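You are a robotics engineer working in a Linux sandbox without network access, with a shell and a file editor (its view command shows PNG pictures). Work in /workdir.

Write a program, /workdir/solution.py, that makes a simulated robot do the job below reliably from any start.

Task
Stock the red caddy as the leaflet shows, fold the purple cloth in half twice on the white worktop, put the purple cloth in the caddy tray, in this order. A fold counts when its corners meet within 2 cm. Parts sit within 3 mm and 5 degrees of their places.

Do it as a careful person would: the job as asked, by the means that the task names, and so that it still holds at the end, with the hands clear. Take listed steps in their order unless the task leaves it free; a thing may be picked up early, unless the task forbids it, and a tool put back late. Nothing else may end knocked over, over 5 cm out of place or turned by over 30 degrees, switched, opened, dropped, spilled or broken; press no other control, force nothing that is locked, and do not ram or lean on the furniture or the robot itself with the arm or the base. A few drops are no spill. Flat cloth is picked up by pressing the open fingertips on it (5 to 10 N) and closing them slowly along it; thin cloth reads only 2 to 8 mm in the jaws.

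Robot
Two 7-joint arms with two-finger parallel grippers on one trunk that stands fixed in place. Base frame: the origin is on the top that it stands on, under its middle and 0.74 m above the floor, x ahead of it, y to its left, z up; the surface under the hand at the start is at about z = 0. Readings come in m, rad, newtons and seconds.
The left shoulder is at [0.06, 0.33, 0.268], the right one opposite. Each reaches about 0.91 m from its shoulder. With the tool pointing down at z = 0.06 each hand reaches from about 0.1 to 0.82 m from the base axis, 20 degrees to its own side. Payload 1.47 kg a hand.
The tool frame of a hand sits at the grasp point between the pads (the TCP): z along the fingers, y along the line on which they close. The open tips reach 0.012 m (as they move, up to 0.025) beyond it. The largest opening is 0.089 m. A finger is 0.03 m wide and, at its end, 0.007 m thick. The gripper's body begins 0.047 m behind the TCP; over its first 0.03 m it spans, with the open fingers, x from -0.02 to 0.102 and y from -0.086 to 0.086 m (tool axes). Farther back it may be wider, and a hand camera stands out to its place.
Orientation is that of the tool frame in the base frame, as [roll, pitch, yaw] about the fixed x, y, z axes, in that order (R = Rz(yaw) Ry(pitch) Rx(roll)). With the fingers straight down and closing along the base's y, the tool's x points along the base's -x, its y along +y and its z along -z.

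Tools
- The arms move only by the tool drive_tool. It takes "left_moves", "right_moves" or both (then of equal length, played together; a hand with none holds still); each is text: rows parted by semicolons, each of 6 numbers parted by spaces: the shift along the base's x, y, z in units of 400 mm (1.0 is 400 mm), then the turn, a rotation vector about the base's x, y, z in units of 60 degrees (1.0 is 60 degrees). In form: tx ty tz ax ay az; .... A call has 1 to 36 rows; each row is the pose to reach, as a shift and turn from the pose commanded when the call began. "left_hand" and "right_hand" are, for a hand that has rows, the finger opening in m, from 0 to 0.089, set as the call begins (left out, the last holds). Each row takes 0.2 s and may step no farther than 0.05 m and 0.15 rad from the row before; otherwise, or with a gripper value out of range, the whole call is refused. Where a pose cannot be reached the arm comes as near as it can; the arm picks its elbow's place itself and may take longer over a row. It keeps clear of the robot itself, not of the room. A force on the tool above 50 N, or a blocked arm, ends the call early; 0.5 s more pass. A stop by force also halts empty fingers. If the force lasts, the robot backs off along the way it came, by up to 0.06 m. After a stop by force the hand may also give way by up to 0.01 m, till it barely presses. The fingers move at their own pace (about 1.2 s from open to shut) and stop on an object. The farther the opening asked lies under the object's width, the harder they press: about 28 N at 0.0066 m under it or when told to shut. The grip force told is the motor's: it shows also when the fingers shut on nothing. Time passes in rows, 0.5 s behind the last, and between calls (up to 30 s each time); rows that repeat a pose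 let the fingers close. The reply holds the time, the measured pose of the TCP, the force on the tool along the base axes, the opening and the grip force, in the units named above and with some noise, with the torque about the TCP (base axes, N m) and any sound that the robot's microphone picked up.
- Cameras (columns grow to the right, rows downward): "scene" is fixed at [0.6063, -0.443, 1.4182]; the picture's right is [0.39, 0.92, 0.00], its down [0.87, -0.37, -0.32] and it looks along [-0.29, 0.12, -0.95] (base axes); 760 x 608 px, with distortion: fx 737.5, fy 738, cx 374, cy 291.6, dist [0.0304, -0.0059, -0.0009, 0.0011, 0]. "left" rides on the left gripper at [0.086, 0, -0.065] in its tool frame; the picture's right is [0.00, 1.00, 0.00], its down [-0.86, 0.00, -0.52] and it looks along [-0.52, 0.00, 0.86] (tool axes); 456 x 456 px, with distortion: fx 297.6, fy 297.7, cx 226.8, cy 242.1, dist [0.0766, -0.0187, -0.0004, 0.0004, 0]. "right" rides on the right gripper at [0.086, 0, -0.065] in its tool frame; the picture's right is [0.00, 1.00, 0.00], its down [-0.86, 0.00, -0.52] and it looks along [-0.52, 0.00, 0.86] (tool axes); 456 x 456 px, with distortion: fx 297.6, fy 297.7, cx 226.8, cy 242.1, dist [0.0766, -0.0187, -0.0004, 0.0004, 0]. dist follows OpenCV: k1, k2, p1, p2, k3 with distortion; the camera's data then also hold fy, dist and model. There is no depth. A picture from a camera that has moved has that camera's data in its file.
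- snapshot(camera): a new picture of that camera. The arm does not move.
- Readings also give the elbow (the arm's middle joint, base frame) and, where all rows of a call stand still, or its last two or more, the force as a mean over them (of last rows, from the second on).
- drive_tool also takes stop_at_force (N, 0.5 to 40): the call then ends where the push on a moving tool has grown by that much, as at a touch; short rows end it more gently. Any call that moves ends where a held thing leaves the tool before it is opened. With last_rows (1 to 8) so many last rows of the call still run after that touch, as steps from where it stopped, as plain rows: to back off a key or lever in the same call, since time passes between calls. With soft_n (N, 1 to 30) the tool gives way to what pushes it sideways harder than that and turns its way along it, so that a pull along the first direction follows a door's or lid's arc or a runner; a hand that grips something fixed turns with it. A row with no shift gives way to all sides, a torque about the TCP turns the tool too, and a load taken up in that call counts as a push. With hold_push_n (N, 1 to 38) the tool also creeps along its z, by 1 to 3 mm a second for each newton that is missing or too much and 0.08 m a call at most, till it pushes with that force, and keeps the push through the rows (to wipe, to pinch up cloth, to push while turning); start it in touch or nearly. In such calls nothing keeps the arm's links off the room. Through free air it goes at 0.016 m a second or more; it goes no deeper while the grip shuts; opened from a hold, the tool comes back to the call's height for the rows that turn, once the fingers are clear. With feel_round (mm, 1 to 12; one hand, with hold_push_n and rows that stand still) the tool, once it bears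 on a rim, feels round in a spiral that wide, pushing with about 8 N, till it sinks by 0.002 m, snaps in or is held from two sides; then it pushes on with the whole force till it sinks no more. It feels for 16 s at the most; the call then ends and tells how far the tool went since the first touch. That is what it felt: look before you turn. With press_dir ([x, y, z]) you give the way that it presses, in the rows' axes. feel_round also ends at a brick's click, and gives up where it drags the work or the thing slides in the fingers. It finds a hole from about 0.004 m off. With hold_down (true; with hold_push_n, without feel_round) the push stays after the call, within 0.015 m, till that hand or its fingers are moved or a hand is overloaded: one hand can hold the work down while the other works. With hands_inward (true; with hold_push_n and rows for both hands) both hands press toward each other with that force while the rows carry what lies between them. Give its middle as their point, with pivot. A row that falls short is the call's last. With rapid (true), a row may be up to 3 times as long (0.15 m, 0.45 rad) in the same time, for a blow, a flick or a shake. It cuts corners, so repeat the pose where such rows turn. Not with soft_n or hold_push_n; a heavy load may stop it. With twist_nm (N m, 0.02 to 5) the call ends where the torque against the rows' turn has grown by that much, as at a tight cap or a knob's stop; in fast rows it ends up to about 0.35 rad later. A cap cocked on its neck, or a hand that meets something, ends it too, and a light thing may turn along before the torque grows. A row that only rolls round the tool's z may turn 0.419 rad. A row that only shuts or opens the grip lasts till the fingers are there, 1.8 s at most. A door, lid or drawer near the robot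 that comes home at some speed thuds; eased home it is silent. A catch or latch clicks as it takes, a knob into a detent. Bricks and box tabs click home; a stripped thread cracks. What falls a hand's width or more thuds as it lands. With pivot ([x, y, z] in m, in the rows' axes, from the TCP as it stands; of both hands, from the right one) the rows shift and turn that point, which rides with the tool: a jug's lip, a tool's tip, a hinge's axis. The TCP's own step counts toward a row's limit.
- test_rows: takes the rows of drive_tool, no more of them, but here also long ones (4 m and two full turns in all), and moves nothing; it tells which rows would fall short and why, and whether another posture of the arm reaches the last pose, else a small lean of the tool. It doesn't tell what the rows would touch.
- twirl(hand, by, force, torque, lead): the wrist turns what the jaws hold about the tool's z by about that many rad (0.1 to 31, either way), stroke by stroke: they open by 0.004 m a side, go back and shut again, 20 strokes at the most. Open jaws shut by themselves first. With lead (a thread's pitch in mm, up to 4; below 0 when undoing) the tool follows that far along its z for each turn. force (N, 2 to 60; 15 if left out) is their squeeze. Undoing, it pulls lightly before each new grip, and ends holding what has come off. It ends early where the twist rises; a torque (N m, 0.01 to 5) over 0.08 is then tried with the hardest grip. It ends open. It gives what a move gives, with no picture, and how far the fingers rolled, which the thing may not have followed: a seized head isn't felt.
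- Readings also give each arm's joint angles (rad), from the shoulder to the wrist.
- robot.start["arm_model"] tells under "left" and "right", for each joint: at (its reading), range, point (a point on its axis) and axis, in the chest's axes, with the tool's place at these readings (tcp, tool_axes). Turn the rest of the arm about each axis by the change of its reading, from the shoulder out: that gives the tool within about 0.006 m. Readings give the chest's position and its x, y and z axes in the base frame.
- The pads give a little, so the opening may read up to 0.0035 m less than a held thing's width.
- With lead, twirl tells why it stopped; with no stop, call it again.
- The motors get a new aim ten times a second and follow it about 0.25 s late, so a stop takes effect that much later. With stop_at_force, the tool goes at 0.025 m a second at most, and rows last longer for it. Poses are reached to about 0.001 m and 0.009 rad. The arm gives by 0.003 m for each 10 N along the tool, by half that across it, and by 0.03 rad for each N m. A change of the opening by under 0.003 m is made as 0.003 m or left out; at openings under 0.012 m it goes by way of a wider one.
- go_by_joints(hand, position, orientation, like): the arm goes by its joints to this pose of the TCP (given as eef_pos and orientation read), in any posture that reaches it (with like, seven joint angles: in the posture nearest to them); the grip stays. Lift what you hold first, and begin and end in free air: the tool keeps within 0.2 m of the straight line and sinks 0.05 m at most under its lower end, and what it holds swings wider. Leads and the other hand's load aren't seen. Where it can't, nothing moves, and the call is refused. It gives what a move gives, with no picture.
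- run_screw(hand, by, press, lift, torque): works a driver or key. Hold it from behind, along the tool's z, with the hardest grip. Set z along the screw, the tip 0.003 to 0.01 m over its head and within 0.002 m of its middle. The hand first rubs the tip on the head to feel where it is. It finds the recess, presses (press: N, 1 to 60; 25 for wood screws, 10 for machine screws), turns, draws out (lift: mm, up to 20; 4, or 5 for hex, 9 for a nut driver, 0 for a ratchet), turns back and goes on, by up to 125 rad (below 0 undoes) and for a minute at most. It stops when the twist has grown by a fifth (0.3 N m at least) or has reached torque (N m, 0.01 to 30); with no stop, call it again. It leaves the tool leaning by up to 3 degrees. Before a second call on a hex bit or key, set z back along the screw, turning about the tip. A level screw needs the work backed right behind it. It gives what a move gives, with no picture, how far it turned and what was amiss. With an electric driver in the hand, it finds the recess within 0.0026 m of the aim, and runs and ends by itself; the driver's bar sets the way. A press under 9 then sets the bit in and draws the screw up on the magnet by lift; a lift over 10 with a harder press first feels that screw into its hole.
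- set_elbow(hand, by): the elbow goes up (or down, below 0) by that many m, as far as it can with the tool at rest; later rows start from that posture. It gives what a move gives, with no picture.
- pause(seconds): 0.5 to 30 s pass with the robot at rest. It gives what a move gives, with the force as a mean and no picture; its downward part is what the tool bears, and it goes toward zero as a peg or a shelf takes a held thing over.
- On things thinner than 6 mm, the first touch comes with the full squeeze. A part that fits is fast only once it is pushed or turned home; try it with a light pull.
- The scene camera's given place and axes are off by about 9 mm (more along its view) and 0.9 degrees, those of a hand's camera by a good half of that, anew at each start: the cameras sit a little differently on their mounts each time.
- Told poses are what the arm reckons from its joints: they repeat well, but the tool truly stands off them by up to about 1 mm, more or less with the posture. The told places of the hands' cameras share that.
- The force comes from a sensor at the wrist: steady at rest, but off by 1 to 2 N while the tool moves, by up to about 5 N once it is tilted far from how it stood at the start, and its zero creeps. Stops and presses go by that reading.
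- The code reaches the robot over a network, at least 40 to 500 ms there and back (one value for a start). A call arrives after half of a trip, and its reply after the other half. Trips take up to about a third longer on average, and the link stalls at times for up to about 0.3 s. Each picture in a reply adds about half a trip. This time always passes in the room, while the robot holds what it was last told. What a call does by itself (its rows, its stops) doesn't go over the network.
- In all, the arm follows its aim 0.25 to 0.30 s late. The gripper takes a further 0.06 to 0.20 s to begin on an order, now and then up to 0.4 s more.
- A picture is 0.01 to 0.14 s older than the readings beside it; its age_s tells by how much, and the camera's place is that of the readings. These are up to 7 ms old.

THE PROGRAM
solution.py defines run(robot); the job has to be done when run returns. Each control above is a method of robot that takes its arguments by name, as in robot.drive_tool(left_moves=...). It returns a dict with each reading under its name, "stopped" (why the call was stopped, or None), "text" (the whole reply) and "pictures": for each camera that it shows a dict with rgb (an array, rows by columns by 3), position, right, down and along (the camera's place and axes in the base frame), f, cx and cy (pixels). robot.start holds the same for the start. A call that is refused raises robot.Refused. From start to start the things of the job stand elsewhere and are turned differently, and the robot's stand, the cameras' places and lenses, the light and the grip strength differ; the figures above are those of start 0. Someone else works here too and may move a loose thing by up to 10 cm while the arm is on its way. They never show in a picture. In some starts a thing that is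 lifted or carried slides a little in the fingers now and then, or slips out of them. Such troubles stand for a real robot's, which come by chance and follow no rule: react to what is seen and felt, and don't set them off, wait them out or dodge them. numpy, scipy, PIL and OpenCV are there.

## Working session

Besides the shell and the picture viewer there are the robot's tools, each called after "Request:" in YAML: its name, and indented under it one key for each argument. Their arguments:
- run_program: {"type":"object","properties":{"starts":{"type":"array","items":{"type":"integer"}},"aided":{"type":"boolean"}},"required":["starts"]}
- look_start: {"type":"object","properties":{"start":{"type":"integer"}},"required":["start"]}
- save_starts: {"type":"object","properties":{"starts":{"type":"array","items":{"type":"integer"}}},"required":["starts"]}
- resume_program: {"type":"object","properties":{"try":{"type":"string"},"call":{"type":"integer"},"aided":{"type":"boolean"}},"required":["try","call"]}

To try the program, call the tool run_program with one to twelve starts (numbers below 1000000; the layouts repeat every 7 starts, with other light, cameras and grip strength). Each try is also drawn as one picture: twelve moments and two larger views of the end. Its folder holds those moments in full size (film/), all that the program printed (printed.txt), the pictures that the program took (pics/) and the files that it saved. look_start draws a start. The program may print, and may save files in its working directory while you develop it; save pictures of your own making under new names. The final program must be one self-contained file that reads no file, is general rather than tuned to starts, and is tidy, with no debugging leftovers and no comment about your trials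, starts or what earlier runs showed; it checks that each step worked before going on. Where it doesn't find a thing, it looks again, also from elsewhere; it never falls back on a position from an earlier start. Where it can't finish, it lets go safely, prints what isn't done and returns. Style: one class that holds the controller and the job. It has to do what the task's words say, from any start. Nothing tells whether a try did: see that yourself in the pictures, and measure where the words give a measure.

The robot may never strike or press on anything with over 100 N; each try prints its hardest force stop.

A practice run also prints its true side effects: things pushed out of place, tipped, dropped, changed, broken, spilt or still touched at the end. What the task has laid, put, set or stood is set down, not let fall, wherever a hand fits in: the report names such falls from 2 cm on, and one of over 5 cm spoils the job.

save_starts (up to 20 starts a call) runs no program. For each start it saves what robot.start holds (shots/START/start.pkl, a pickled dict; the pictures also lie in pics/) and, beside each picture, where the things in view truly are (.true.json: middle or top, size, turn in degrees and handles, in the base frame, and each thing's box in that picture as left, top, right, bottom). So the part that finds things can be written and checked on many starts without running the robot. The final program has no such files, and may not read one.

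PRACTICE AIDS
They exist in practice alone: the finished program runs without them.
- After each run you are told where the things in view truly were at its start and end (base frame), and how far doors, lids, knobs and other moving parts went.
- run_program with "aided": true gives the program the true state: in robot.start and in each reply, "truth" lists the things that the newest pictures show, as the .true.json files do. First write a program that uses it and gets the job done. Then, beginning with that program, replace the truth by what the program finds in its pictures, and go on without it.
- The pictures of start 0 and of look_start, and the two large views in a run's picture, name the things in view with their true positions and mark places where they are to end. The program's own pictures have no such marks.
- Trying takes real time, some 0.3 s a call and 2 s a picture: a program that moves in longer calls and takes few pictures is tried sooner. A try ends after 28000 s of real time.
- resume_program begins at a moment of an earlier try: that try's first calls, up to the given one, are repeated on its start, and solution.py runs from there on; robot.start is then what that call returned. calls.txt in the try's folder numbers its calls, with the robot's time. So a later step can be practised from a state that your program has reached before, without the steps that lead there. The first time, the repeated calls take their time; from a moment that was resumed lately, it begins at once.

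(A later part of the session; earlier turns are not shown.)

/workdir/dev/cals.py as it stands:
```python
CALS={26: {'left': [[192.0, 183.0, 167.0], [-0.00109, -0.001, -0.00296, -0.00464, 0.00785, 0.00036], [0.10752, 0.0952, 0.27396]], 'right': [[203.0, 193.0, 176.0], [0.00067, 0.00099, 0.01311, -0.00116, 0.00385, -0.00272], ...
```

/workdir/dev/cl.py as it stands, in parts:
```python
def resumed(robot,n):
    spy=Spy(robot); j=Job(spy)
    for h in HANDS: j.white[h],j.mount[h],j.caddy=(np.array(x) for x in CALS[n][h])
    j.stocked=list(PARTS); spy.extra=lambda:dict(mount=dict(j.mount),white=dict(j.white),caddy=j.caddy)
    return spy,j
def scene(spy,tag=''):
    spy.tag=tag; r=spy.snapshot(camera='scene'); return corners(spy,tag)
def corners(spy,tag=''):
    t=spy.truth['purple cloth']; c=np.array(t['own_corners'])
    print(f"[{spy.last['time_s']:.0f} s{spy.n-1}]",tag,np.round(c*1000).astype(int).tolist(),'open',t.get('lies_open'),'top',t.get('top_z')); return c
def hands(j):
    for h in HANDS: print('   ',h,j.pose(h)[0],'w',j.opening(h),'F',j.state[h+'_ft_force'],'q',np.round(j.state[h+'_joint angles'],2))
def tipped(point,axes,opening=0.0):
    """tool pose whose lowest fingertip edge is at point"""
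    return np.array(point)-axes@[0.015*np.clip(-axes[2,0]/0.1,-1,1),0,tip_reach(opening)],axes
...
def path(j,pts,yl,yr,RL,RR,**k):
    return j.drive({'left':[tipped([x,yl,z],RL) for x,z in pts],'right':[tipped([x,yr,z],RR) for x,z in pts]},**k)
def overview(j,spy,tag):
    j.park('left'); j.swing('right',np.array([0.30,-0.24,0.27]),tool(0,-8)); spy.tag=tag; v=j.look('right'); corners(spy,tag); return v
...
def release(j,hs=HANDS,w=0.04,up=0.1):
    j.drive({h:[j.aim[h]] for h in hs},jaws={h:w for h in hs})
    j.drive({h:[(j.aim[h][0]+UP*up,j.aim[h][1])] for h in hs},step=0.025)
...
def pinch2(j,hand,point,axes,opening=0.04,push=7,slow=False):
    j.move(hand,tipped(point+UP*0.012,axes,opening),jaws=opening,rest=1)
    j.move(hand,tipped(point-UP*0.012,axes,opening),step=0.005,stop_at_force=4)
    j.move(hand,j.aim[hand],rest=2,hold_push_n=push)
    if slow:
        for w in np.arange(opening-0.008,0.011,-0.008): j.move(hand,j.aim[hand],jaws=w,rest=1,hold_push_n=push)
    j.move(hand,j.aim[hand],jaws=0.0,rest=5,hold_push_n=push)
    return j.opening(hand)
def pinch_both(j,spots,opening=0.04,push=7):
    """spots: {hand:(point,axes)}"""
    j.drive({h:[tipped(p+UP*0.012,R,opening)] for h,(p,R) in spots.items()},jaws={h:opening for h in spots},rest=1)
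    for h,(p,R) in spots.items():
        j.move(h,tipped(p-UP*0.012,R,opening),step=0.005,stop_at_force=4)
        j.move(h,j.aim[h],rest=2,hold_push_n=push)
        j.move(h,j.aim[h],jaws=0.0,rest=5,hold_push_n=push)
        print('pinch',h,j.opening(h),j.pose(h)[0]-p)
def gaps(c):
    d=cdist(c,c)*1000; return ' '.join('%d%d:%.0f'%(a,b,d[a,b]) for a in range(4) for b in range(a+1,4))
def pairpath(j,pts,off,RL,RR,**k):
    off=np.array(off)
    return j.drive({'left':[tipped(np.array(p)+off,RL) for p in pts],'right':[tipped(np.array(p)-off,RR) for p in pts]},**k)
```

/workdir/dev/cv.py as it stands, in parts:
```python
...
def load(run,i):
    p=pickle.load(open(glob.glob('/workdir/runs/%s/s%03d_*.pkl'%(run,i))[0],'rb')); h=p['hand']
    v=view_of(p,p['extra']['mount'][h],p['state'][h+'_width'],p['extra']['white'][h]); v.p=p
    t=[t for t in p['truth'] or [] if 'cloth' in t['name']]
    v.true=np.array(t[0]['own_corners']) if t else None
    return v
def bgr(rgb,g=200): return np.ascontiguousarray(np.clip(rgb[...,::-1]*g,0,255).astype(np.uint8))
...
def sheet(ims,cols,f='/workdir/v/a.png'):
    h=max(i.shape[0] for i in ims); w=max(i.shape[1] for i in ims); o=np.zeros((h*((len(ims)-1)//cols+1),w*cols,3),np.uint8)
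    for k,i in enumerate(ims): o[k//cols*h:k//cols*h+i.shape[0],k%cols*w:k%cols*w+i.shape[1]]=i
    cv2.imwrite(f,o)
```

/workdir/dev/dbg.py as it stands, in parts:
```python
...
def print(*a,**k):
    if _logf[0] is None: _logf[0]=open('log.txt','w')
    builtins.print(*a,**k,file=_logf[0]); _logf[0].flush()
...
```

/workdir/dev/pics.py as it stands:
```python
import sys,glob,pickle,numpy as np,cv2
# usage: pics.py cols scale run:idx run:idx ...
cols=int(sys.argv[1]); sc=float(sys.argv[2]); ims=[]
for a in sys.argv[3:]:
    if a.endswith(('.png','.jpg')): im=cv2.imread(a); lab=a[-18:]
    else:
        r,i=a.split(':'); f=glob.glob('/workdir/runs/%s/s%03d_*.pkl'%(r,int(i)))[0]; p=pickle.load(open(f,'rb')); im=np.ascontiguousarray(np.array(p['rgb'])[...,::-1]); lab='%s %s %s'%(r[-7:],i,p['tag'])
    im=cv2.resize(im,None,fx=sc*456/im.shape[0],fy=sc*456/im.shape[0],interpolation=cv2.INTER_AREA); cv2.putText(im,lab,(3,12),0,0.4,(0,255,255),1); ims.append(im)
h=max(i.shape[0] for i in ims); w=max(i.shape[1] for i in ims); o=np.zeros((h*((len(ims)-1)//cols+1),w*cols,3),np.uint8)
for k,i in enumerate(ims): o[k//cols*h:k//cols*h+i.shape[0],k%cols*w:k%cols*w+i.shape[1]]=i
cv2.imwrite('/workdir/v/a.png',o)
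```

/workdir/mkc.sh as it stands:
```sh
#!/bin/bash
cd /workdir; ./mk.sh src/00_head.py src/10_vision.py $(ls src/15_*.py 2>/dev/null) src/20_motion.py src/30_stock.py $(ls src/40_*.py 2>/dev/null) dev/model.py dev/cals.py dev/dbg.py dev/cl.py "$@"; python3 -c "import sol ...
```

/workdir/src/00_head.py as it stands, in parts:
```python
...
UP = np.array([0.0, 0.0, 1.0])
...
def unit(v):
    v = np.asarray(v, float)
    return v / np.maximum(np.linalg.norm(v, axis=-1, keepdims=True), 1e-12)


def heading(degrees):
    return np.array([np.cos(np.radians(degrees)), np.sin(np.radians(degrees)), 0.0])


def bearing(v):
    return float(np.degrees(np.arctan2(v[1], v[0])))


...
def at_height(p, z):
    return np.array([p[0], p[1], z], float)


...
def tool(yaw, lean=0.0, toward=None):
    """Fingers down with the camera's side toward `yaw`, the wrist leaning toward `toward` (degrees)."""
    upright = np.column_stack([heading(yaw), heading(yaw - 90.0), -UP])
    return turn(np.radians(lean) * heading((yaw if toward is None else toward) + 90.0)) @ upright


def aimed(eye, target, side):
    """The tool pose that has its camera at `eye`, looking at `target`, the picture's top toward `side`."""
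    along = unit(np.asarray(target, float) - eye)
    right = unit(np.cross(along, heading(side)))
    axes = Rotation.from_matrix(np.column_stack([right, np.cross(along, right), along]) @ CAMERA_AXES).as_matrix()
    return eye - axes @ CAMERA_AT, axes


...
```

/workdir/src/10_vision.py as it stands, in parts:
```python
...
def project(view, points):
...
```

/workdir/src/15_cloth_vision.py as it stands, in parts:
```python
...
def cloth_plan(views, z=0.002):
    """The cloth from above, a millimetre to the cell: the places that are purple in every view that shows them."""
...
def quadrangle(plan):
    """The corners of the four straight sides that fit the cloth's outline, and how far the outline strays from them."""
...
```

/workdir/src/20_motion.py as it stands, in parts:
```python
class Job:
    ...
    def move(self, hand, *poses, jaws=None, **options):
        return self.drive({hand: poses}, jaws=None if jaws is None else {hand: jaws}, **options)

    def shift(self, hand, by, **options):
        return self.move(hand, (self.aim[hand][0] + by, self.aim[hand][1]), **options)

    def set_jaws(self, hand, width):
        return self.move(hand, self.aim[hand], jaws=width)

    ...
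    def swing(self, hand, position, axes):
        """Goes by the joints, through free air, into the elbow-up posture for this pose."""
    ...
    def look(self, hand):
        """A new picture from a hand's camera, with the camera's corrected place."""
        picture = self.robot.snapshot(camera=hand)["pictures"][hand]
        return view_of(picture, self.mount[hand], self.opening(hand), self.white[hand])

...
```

View /workdir/v/a.png

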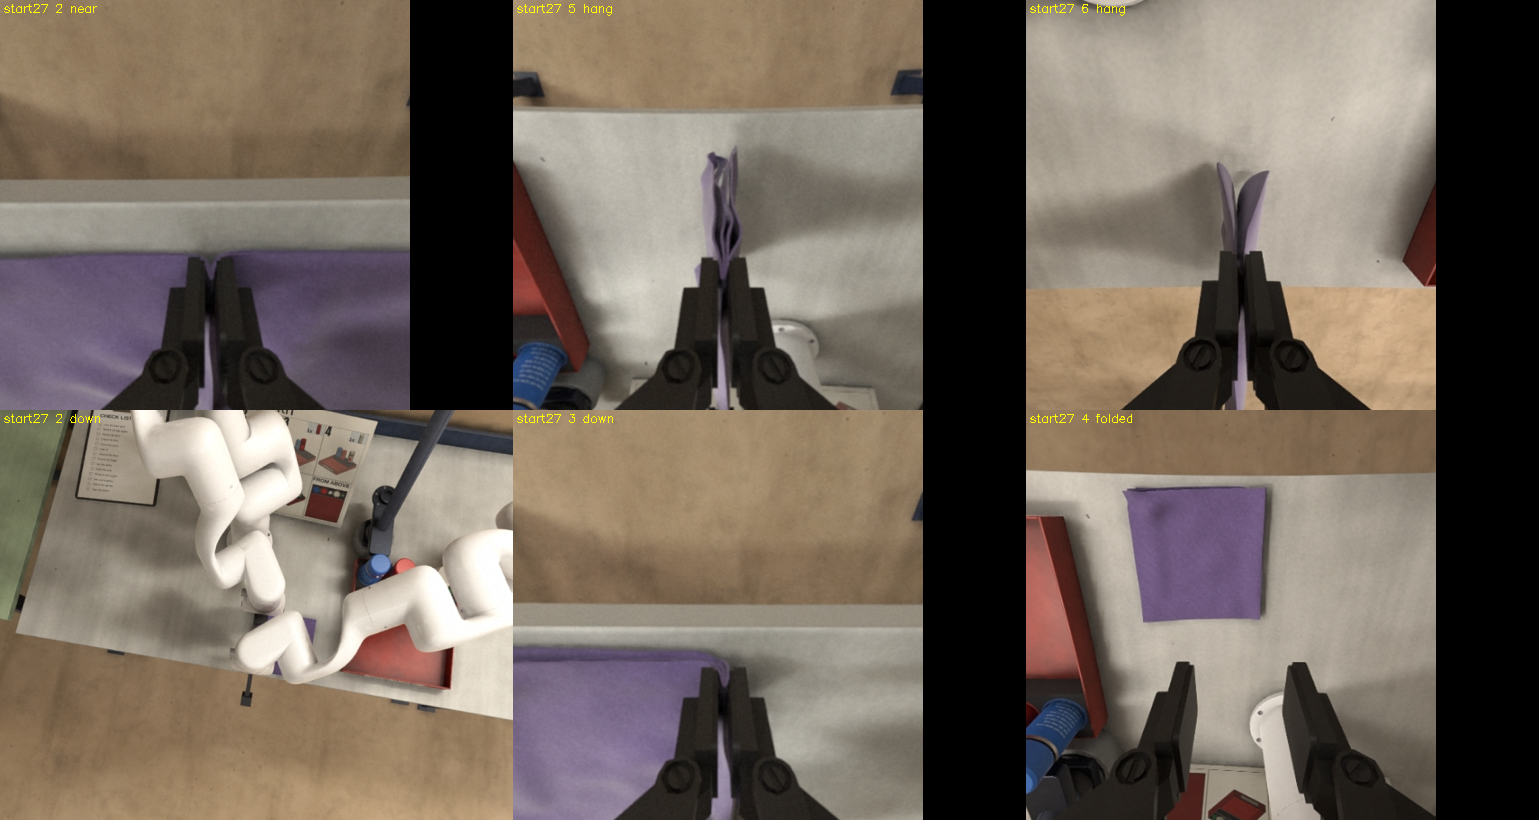

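```bash
cd /workdir; cat > dev/c10.py <<'E'
def run(robot):
    spy,j=resumed(robot,27)
    RL,RR=tool(90),tool(-90)
    yl,yr=-0.088,-0.369
    def hang(tag):
        path(j,[(0.3,0.31)],yl,yr,RL,RR,rest=8,step=0.02); spy.tag=tag; j.look('left'); scene(spy,tag)
    hang('start')
    for d in (0.278,0.268,0.255):
        path(j,[(0.25,0.31)],yl,yr,RL,RR,step=0.02)
        path(j,[(0.31,d),(0.37,d)],yl,yr,RL,RR,step=0.01,rest=1); j.look('left'); scene(spy,'sweep %.3f'%d)
        path(j,[(0.38,0.31)],yl,yr,RL,RR,step=0.02); hang('after %.3f'%d)
    print('real',time.time()-spy.t0)
E
./mkc.sh dev/c10.py
cat > dev/zoom.py <<'E'
exec(open('/workdir/dev/cv.py').read())
# zoom.py corner radius run:i ...
ims=[]; R=int(sys.argv[2])
for a in sys.argv[3:]:
    r,i=a.split(':'); v=load(r,int(i)); c=project(v,v.true); x,y=c[int(sys.argv[1])].astype(int); s=260//(2*R)
    im=cv2.resize(bgr(np.pad(v.rgb,((R+200,R+200),(R+200,R+200),(0,0)))[y+200:y+200+2*R,x+200:x+200+2*R],230),None,fx=s,fy=s,interpolation=cv2.INTER_CUBIC)
    for k in range(4): q=tuple(int(a) for a in (c[k]-(x-R,y-R)+0.5)*s); cv2.circle(im,q,3,(0,0,255),1); cv2.putText(im,str(k),(q[0]+4,q[1]),0,0.35,(0,0,255),1)
    cv2.putText(im,a[-9:]+' '+v.p['tag'],(2,10),0,0.35,(0,120,0),1); ims.append(im)
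sheet(ims,min(len(ims),7))
E
```

```text
(no output)
```

Request:
resume_program:
  try: "025_start27"
  call: 132
  aided: true

```text
start 27: the program ran to its end; ended at 271 s after 27 calls; force stops 0; side effects: wiping cloth is still touched; picture: runs/032_start27/film.png
truly, at the start (base frame, m): cleaner can middle [0.228, -0.463, 0.067], turned 131.0 degrees; dye can middle [0.075, -0.676, 0.067], turned 136.0 degrees; developer can middle [0.033, -0.518, 0.067], turned 167.0 degrees; pocket lamp middle [0.115, -0.518, 0.052], turned 96.0 degrees; marking crayon middle [0.355, -0.521, 0.043], turned 116.0 degrees; purple cloth middle [0.227, -0.266, 0.019], its own corners [[0.198, -0.319, 0.001], [0.143, -0.22, 0.001], [0.334, -0.242, 0.001], [0.223, -0.389, 0.002]], 28% lying open; white worktop top [0.044, -0.24, 0.0], turned 90.0 degrees; caddy tray top [0.254, 0.095, 0.004], turned 90.0 degrees; clipboard middle [-0.148, -0.73, 0.009], turned 94.0 degrees; red caddy middle [0.217, 0.095, 0.021], turned 90.0 degrees
truly, at the end (base frame, m): cleaner can middle [0.107, -0.003, 0.071], turned 179.0 degrees; dye can middle [0.108, 0.058, 0.071], turned -62.0 degrees; pocket lamp middle [0.108, 0.108, 0.056], turned -100.0 degrees; purple cloth middle [0.293, -0.237, 0.174], its own corners [[0.306, -0.394, 0.023], [0.279, -0.092, 0.03], [0.3, -0.102, 0.311], [0.3, -0.381, 0.328]], 10% lying open; white worktop top [0.044, -0.24, 0.0], turned 90.0 degrees; caddy tray top [0.254, 0.095, 0.004], turned 90.0 degrees; red caddy middle [0.217, 0.095, 0.021], turned 90.0 degrees
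```

```bash
cd /workdir; cut -c1-300 runs/032_start27/log.txt | head -34; python3 dev/zoom.py 1 26 032_start27:{0,2,4,6,8,10,12} && echo ok
```

```text
[237 s1] start [[341, -385, 25], [290, -93, 31], [300, -102, 311], [300, -381, 328]] open 0.1 top 0.328
[242 s3] sweep 0.278 [[332, -395, 1], [336, -92, 1], [370, -102, 278], [370, -381, 296]] open 0.15 top 0.296
[248 s5] after 0.278 [[302, -394, 23], [284, -92, 30], [300, -102, 310], [300, -381, 328]] open 0.09 top 0.328
[253 s7] sweep 0.268 [[318, -394, 1], [318, -88, 1], [370, -102, 268], [370, -381, 286]] open 0.19 top 0.286
[259 s9] after 0.268 [[302, -393, 22], [284, -91, 31], [300, -102, 311], [300, -381, 327]] open 0.09 top 0.327
[265 s11] sweep 0.255 [[302, -398, 1], [289, -91, 1], [371, -102, 255], [370, -381, 273]] open 0.26 top 0.273
[270 s13] after 0.255 [[302, -395, 23], [282, -92, 30], [300, -102, 311], [300, -381, 328]] open 0.09 top 0.328
real 103.21110939979553
ok
```

View /workdir/v/a.png

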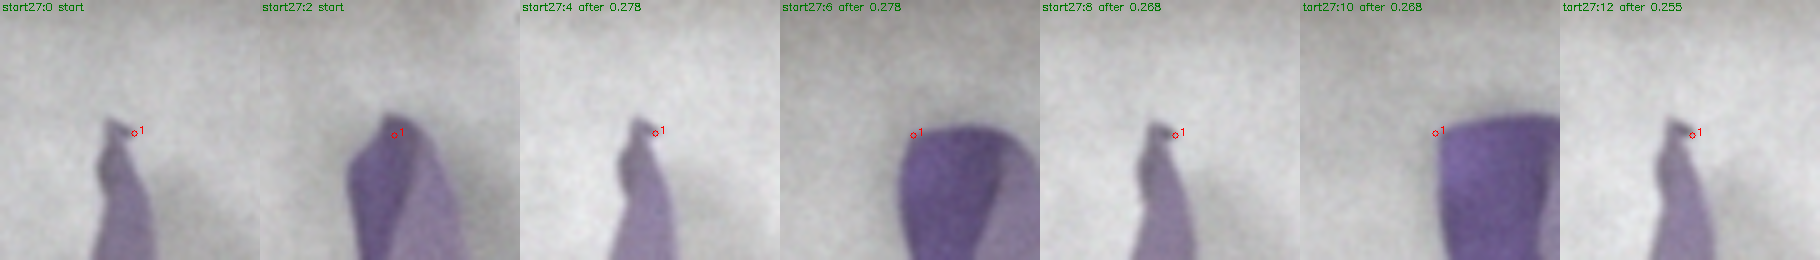

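```bash
cd /workdir; cat > dev/c9.py <<'E'
def run(robot):
    spy,j=resumed(robot,27)
    RL,RR=tool(0),tool(180); off=(j.aim['left'][0]-j.aim['right'][0])/2*(1,0,0); x=0.316
    pairpath(j,[(x+0.01,-0.335,0.17),(x+0.01,-0.335,0.155)],off,RL,RR,step=0.02,rest=5); print(gaps(scene(spy,'hang'))); hands(j)
    pairpath(j,[(x+0.005,-0.29,0.12)],off,RL,RR,step=0.008); print(gaps(scene(spy,'touch')))
    pairpath(j,[(x,-0.225,0.07),(x,-0.16,0.025),(x,-0.12,0.008)],off,RL,RR,step=0.01,rest=2); print(gaps(scene(spy,'down'))); hands(j); j.look('left')
    release(j)
    j.move('left',(j.aim['left'][0]+(0.02,0.1,0.08),RL))
    overview(j,spy,'folded'); print(gaps(corners(spy)))
    print('real',time.time()-spy.t0)
E
./mkc.sh dev/c9.py
```

```text
(no output)
```

Request:
resume_program:
  try: "030_start27"
  call: 184
  aided: true

```text
start 27: the program ran to its end; ended at 367 s after 13 calls; force stops 0; side effects: none; picture: runs/033_start27/film.png
truly, at the start (base frame, m): cleaner can middle [0.228, -0.463, 0.067], turned 131.0 degrees; dye can middle [0.075, -0.676, 0.067], turned 136.0 degrees; developer can middle [0.033, -0.518, 0.067], turned 167.0 degrees; pocket lamp middle [0.115, -0.518, 0.052], turned 96.0 degrees; marking crayon middle [0.355, -0.521, 0.043], turned 116.0 degrees; purple cloth middle [0.227, -0.266, 0.019], its own corners [[0.198, -0.319, 0.001], [0.143, -0.22, 0.001], [0.334, -0.242, 0.001], [0.223, -0.389, 0.002]], 28% lying open; white worktop top [0.044, -0.24, 0.0], turned 90.0 degrees; caddy tray top [0.254, 0.095, 0.004], turned 90.0 degrees; clipboard middle [-0.148, -0.73, 0.009], turned 94.0 degrees; red caddy middle [0.217, 0.095, 0.021], turned 90.0 degrees
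truly, at the end (base frame, m): cleaner can middle [0.107, -0.003, 0.071], turned 179.0 degrees; dye can middle [0.108, 0.058, 0.071], turned -62.0 degrees; developer can middle [0.108, 0.157, 0.071], turned -50.0 degrees; pocket lamp middle [0.108, 0.108, 0.056], turned -100.0 degrees; marking crayon middle [0.107, 0.204, 0.047], turned 67.0 degrees; purple cloth middle [0.324, -0.185, 0.004], its own corners [[0.4, -0.265, 0.006], [0.385, -0.25, 0.001], [0.401, -0.248, 0.001], [0.398, -0.265, 0.008]], 26% lying open; white worktop top [0.044, -0.24, 0.0], turned 90.0 degrees; caddy tray top [0.254, 0.095, 0.004], turned 90.0 degrees; red caddy middle [0.217, 0.095, 0.021], turned 90.0 degrees
```

```bash
cd /workdir; cut -c1-300 runs/033_start27/log.txt | head -34; tail -1 runs/033_start27/calls.txt
```

```text
  [345.5]  drive_tool left [ 0.3847 -0.2916  0.1952] w 0.0048 F [0.0, -0.3, -0.3] q [ 1.08  1.14  0.03  0.38 -0.02  1.63  1.09] SHORT 
  [345.5]  drive_tool right [ 0.2489 -0.297   0.194 ] w 0.0033 F [0.5, -0.7, -0.3] q [ 0.83 -1.24 -0.52  2.88 -0.49  1.48 -2.44] SHORT 
      ['left hand out of reach, approached as far as the arm can: row 3 (row 3: the arm is stretched; short by 0.006 m and 0.0 rad)']
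[346 s0] hang [[398, -303, 22], [394, -287, 31], [396, -284, 28], [401, -303, 26]] open 0.05 top 0.184
01:19 02:20 03:5 12:5 13:18 23:20
    left [ 0.3847 -0.2916  0.1952] w 0.0048 F [0.0, -0.3, -0.3] q [ 1.08  1.14  0.03  0.38 -0.02  1.63  1.09]
    right [ 0.2489 -0.297   0.194 ] w 0.0033 F [0.5, -0.7, -0.3] q [ 0.83 -1.24 -0.52  2.88 -0.49  1.48 -2.44]
[348 s1] touch [[398, -303, 1], [384, -283, 1], [400, -281, 1], [400, -321, 1]] open 0.12 top 0.133
01:24 02:22 03:18 12:16 13:41 23:40
[354 s2] down [[400, -265, 6], [385, -250, 1], [401, -249, 1], [398, -265, 8]] open 0.25 top 0.024
01:22 02:17 03:3 12:16 13:21 23:18
    left [ 0.3847 -0.1199  0.0349] w 0.0045 F [0.0, 0.2, 3.0] q [ 0.93  0.55  0.02  1.89 -0.02  0.71  0.96]
    right [ 0.2486 -0.1199  0.0336] w 0.0033 F [0.8, -0.9, 0.7] q [ 1.44 -0.21 -0.69  2.9  -0.33  0.42 -2.08]
[366 s4] folded [[400, -265, 6], [385, -250, 1], [401, -248, 1], [398, -265, 8]] open 0.26 top 0.018
[366 s4]  [[400, -265, 6], [385, -250, 1], [401, -248, 1], [398, -265, 8]] open 0.26 top 0.018
01:22 02:18 03:3 12:16 13:21 23:19
real 124.49260544776917
197 366.8 s snapshot
```

```bash
cd /workdir; cat > dev/c7.py <<'E'
def run(robot):
    spy,j=resumed(robot,27)
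    c=scene(spy,'start'); at=at_height(c[1],0)
    def close(tag):
        j.swing('right',*aimed(at+(0.10,-0.02,0.07),at,-10)); spy.tag=tag; j.look('right'); corners(spy,tag)
    j.swing('right',*tipped(at+UP*0.1,tool(0))); j.set_jaws('right',0.06)
    close('before')
    R=tool(45); out=heading(135)
    j.move('right',tipped(at-0.014*out+UP*0.04,R),jaws=0.0,rest=4)
    j.move('right',tipped(at-0.014*out+UP*0.012,R),rest=1)
    j.shift('right',-UP*0.03,step=0.004,stop_at_force=4); j.move('right',j.aim['right'],rest=35,hold_push_n=20); j.move('right',j.aim['right'],rest=35,hold_push_n=20); j.look('right'); corners(spy,'pressed')
    j.shift('right',UP*0.05,jaws=0.0); j.set_jaws('right',0.06); close('after press')
    RL,RR=tool(90),tool(-90)
    yl,yr=-0.085-0.014,-0.398+0.014; x=0.189+0.155
    j.shift('right',UP*0.1)
    j.swing('right',*tipped([x,yr,0.15],RR)); j.swing('left',*tipped([x,yl,0.15],RL))
    pinch_both(j,{'left':(np.array([x,yl,0]),RL),'right':(np.array([x,yr,0]),RR)})
    path(j,[(x-0.03,0.18)],yl,yr,RL,RR,step=0.02,rest=5); c=scene(spy,'hang'); j.look('left')
    print('real',time.time()-spy.t0)
E
./mkc.sh dev/c7.py
```

```text
(no output)
```

Request:
resume_program:
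  try: "026_start27"
  call: 143
  aided: true

```text
start 27: the program ran to its end; ended at 321 s after 28 calls; force stops 0; side effects: wiping cloth is still touched; picture: runs/034_start27/film.png
truly, at the start (base frame, m): cleaner can middle [0.228, -0.463, 0.067], turned 131.0 degrees; dye can middle [0.075, -0.676, 0.067], turned 136.0 degrees; developer can middle [0.033, -0.518, 0.067], turned 167.0 degrees; pocket lamp middle [0.115, -0.518, 0.052], turned 96.0 degrees; marking crayon middle [0.355, -0.521, 0.043], turned 116.0 degrees; purple cloth middle [0.227, -0.266, 0.019], its own corners [[0.198, -0.319, 0.001], [0.143, -0.22, 0.001], [0.334, -0.242, 0.001], [0.223, -0.389, 0.002]], 28% lying open; white worktop top [0.044, -0.24, 0.0], turned 90.0 degrees; caddy tray top [0.254, 0.095, 0.004], turned 90.0 degrees; clipboard middle [-0.148, -0.73, 0.009], turned 94.0 degrees; red caddy middle [0.217, 0.095, 0.021], turned 90.0 degrees
truly, at the end (base frame, m): cleaner can middle [0.107, -0.003, 0.071], turned 179.0 degrees; dye can middle [0.108, 0.058, 0.071], turned -62.0 degrees; developer can middle [0.108, 0.157, 0.071], turned -50.0 degrees; pocket lamp middle [0.108, 0.108, 0.056], turned -100.0 degrees; marking crayon middle [0.107, 0.204, 0.047], turned 67.0 degrees; purple cloth middle [0.314, -0.238, 0.106], its own corners [[0.317, -0.397, 0.032], [0.3, -0.087, 0.038], [0.301, -0.082, 0.039], [0.321, -0.394, 0.033]], 10% lying open; white worktop top [0.044, -0.24, 0.0], turned 90.0 degrees; red caddy middle [0.217, 0.095, 0.021], turned 90.0 degrees
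```

```bash
cd /workdir; cut -c1-300 runs/034_start27/log.txt | head -34; python3 dev/zoom.py 1 65 034_start27:{1,2,3,5} 027_start27:3 030_start27:5 033_start27:4 && echo ok
```

```text
[255 s0] start [[189, -398, 1], [193, -89, 1], [402, -88, -85], [419, -395, -89]] open 0.73 top 0.009
[260 s1] before [[189, -398, 1], [193, -89, 1], [402, -88, -85], [419, -395, -89]] open 0.73 top 0.009
[282 s2] pressed [[189, -398, 1], [194, -83, 1], [403, -88, -86], [419, -395, -89]] open 0.73 top 0.007
[287 s3] after press [[189, -398, 1], [192, -86, 1], [403, -88, -86], [419, -395, -89]] open 0.73 top 0.007
pinch left 0.0027 [ 0.0017 -0.0012  0.0263]
pinch right 0.0027 [0.0012 0.0001 0.0261]
[320 s4] hang [[314, -397, 32], [299, -87, 38], [300, -82, 39], [318, -394, 33]] open 0.09 top 0.192
real 129.31281638145447
ok
```

View /workdir/v/a.png

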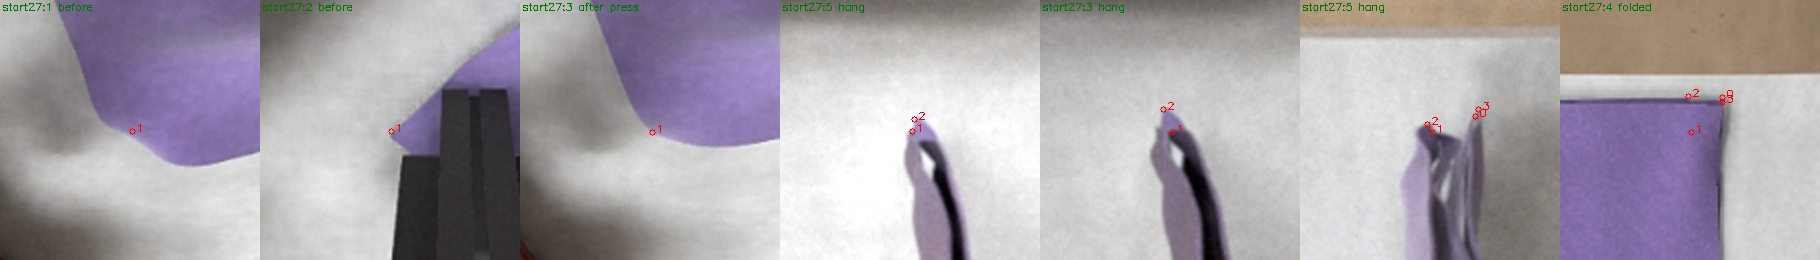

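```bash
cd /workdir; cat > dev/c11.py <<'E'
def run(robot):
    spy,j=resumed(robot,27)
    q,_=quadrangle(cloth_plan([j.look('right')],0.006)); q=q[np.argsort(q[:,1])]; print(q.tolist())
    a,b=q[:2].mean(0),q[2:].mean(0); way=unit(b-a); R=tool(bearing(way)-90)
    j.swing('right',*tipped([0.3,-0.5,0.2],tool(0)))
    p=a+0.004*way
    j.swing('left',*tipped(p+UP*0.06,R)); j.look('left')
    print(pinch2(j,'left',p,R)); j.look('left'); print(gaps(corners(spy,'pinched')))
    j.move('left',tipped(p+0.06*way+UP*0.08,R),tipped(p+0.13*way+UP*0.17,R),step=0.015,rest=2); j.look('left'); print(gaps(scene(spy,'hang')))
    R=tool(0); x=0.26
    j.move('left',tipped([0.3,-0.1,0.22],R),tipped([x,0.21,0.22],R),tipped([x,0.21,0.158],R),step=0.025,rest=4); j.look('left'); print(gaps(scene(spy,'over')))
    j.move('left',*[tipped([x,y,z],R) for y,z in ((0.17,0.125),(0.11,0.075),(0.05,0.028),(0.015,0.012))],step=0.01,rest=2); j.look('left'); print(gaps(scene(spy,'down')))
    release(j,['left'],0.035,0.2); j.look('left'); print(gaps(scene(spy,'end')))
    print('real',time.time()-spy.t0)
E
./mkc.sh dev/c11.py
```

```text
(no output)
```

Request:
resume_program:
  try: "031_start27"
  call: 197
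  aided: true

```text
start 27: the program ran to its end; ended at 411 s after 22 calls; force stops 0; side effects: none; picture: runs/035_start27/film.png
truly, at the start (base frame, m): cleaner can middle [0.228, -0.463, 0.067], turned 131.0 degrees; dye can middle [0.075, -0.676, 0.067], turned 136.0 degrees; developer can middle [0.033, -0.518, 0.067], turned 167.0 degrees; pocket lamp middle [0.115, -0.518, 0.052], turned 96.0 degrees; marking crayon middle [0.355, -0.521, 0.043], turned 116.0 degrees; purple cloth middle [0.227, -0.266, 0.019], its own corners [[0.198, -0.319, 0.001], [0.143, -0.22, 0.001], [0.334, -0.242, 0.001], [0.223, -0.389, 0.002]], 28% lying open; white worktop top [0.044, -0.24, 0.0], turned 90.0 degrees; caddy tray top [0.254, 0.095, 0.004], turned 90.0 degrees; clipboard middle [-0.148, -0.73, 0.009], turned 94.0 degrees; red caddy middle [0.217, 0.095, 0.021], turned 90.0 degrees
truly, at the end (base frame, m): cleaner can middle [0.107, -0.003, 0.071], turned 179.0 degrees; dye can middle [0.108, 0.058, 0.071], turned -62.0 degrees; developer can middle [0.108, 0.157, 0.071], turned -50.0 degrees; pocket lamp middle [0.107, 0.108, 0.056], turned -100.0 degrees; marking crayon middle [0.107, 0.204, 0.047], turned 67.0 degrees; purple cloth middle [0.26, 0.082, 0.009], its own corners [[0.338, 0.152, 0.005], [0.333, 0.157, 0.014], [0.334, 0.16, 0.016], [0.332, 0.123, 0.005]], 26% lying open; white worktop top [0.044, -0.24, 0.0], turned 90.0 degrees; caddy tray top [0.254, 0.095, 0.004], turned 90.0 degrees; red caddy middle [0.217, 0.095, 0.021], turned 90.0 degrees
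```

```bash
cd /workdir; cut -c1-300 runs/035_start27/log.txt | head -34; python3 dev/pics.py 4 0.8 035_start27:{1,2,3,4,5,7,9,10} && echo ok
```

```text
[[0.2445918321609497, -0.2740001678466797, 0.0], [0.40141552686691284, -0.2739998698234558, 0.0], [0.23818367719650269, -0.11699999868869781, 0.0], [0.3952987492084503, -0.11699999868869781, 0.0]]
0.0045
[387 s2] pinched [[397, -127, 1], [385, -139, 11], [394, -127, 16], [399, -137, 1]] open 0.24 top 0.021
01:20 02:15 03:10 12:16 13:17 23:19
[391 s4] hang [[375, -153, 10], [372, -125, 19], [379, -129, 18], [377, -156, 14]] open 0.07 top 0.176
01:30 02:26 03:5 12:8 13:32 23:27
[397 s6] over [[326, 235, 31], [304, 242, 7], [311, 243, 8], [306, 210, 25]] open 0.09 top 0.165
01:33 02:29 03:33 12:7 13:37 23:37
[404 s8] down [[338, 152, 5], [333, 157, 14], [334, 160, 16], [332, 123, 5]] open 0.25 top 0.023
01:11 02:14 03:30 12:4 13:35 23:39
[410 s10] end [[338, 152, 5], [333, 157, 14], [334, 160, 16], [332, 123, 5]] open 0.26 top 0.02
01:11 02:14 03:30 12:4 13:35 23:39
real 188.07972168922424
ok
```

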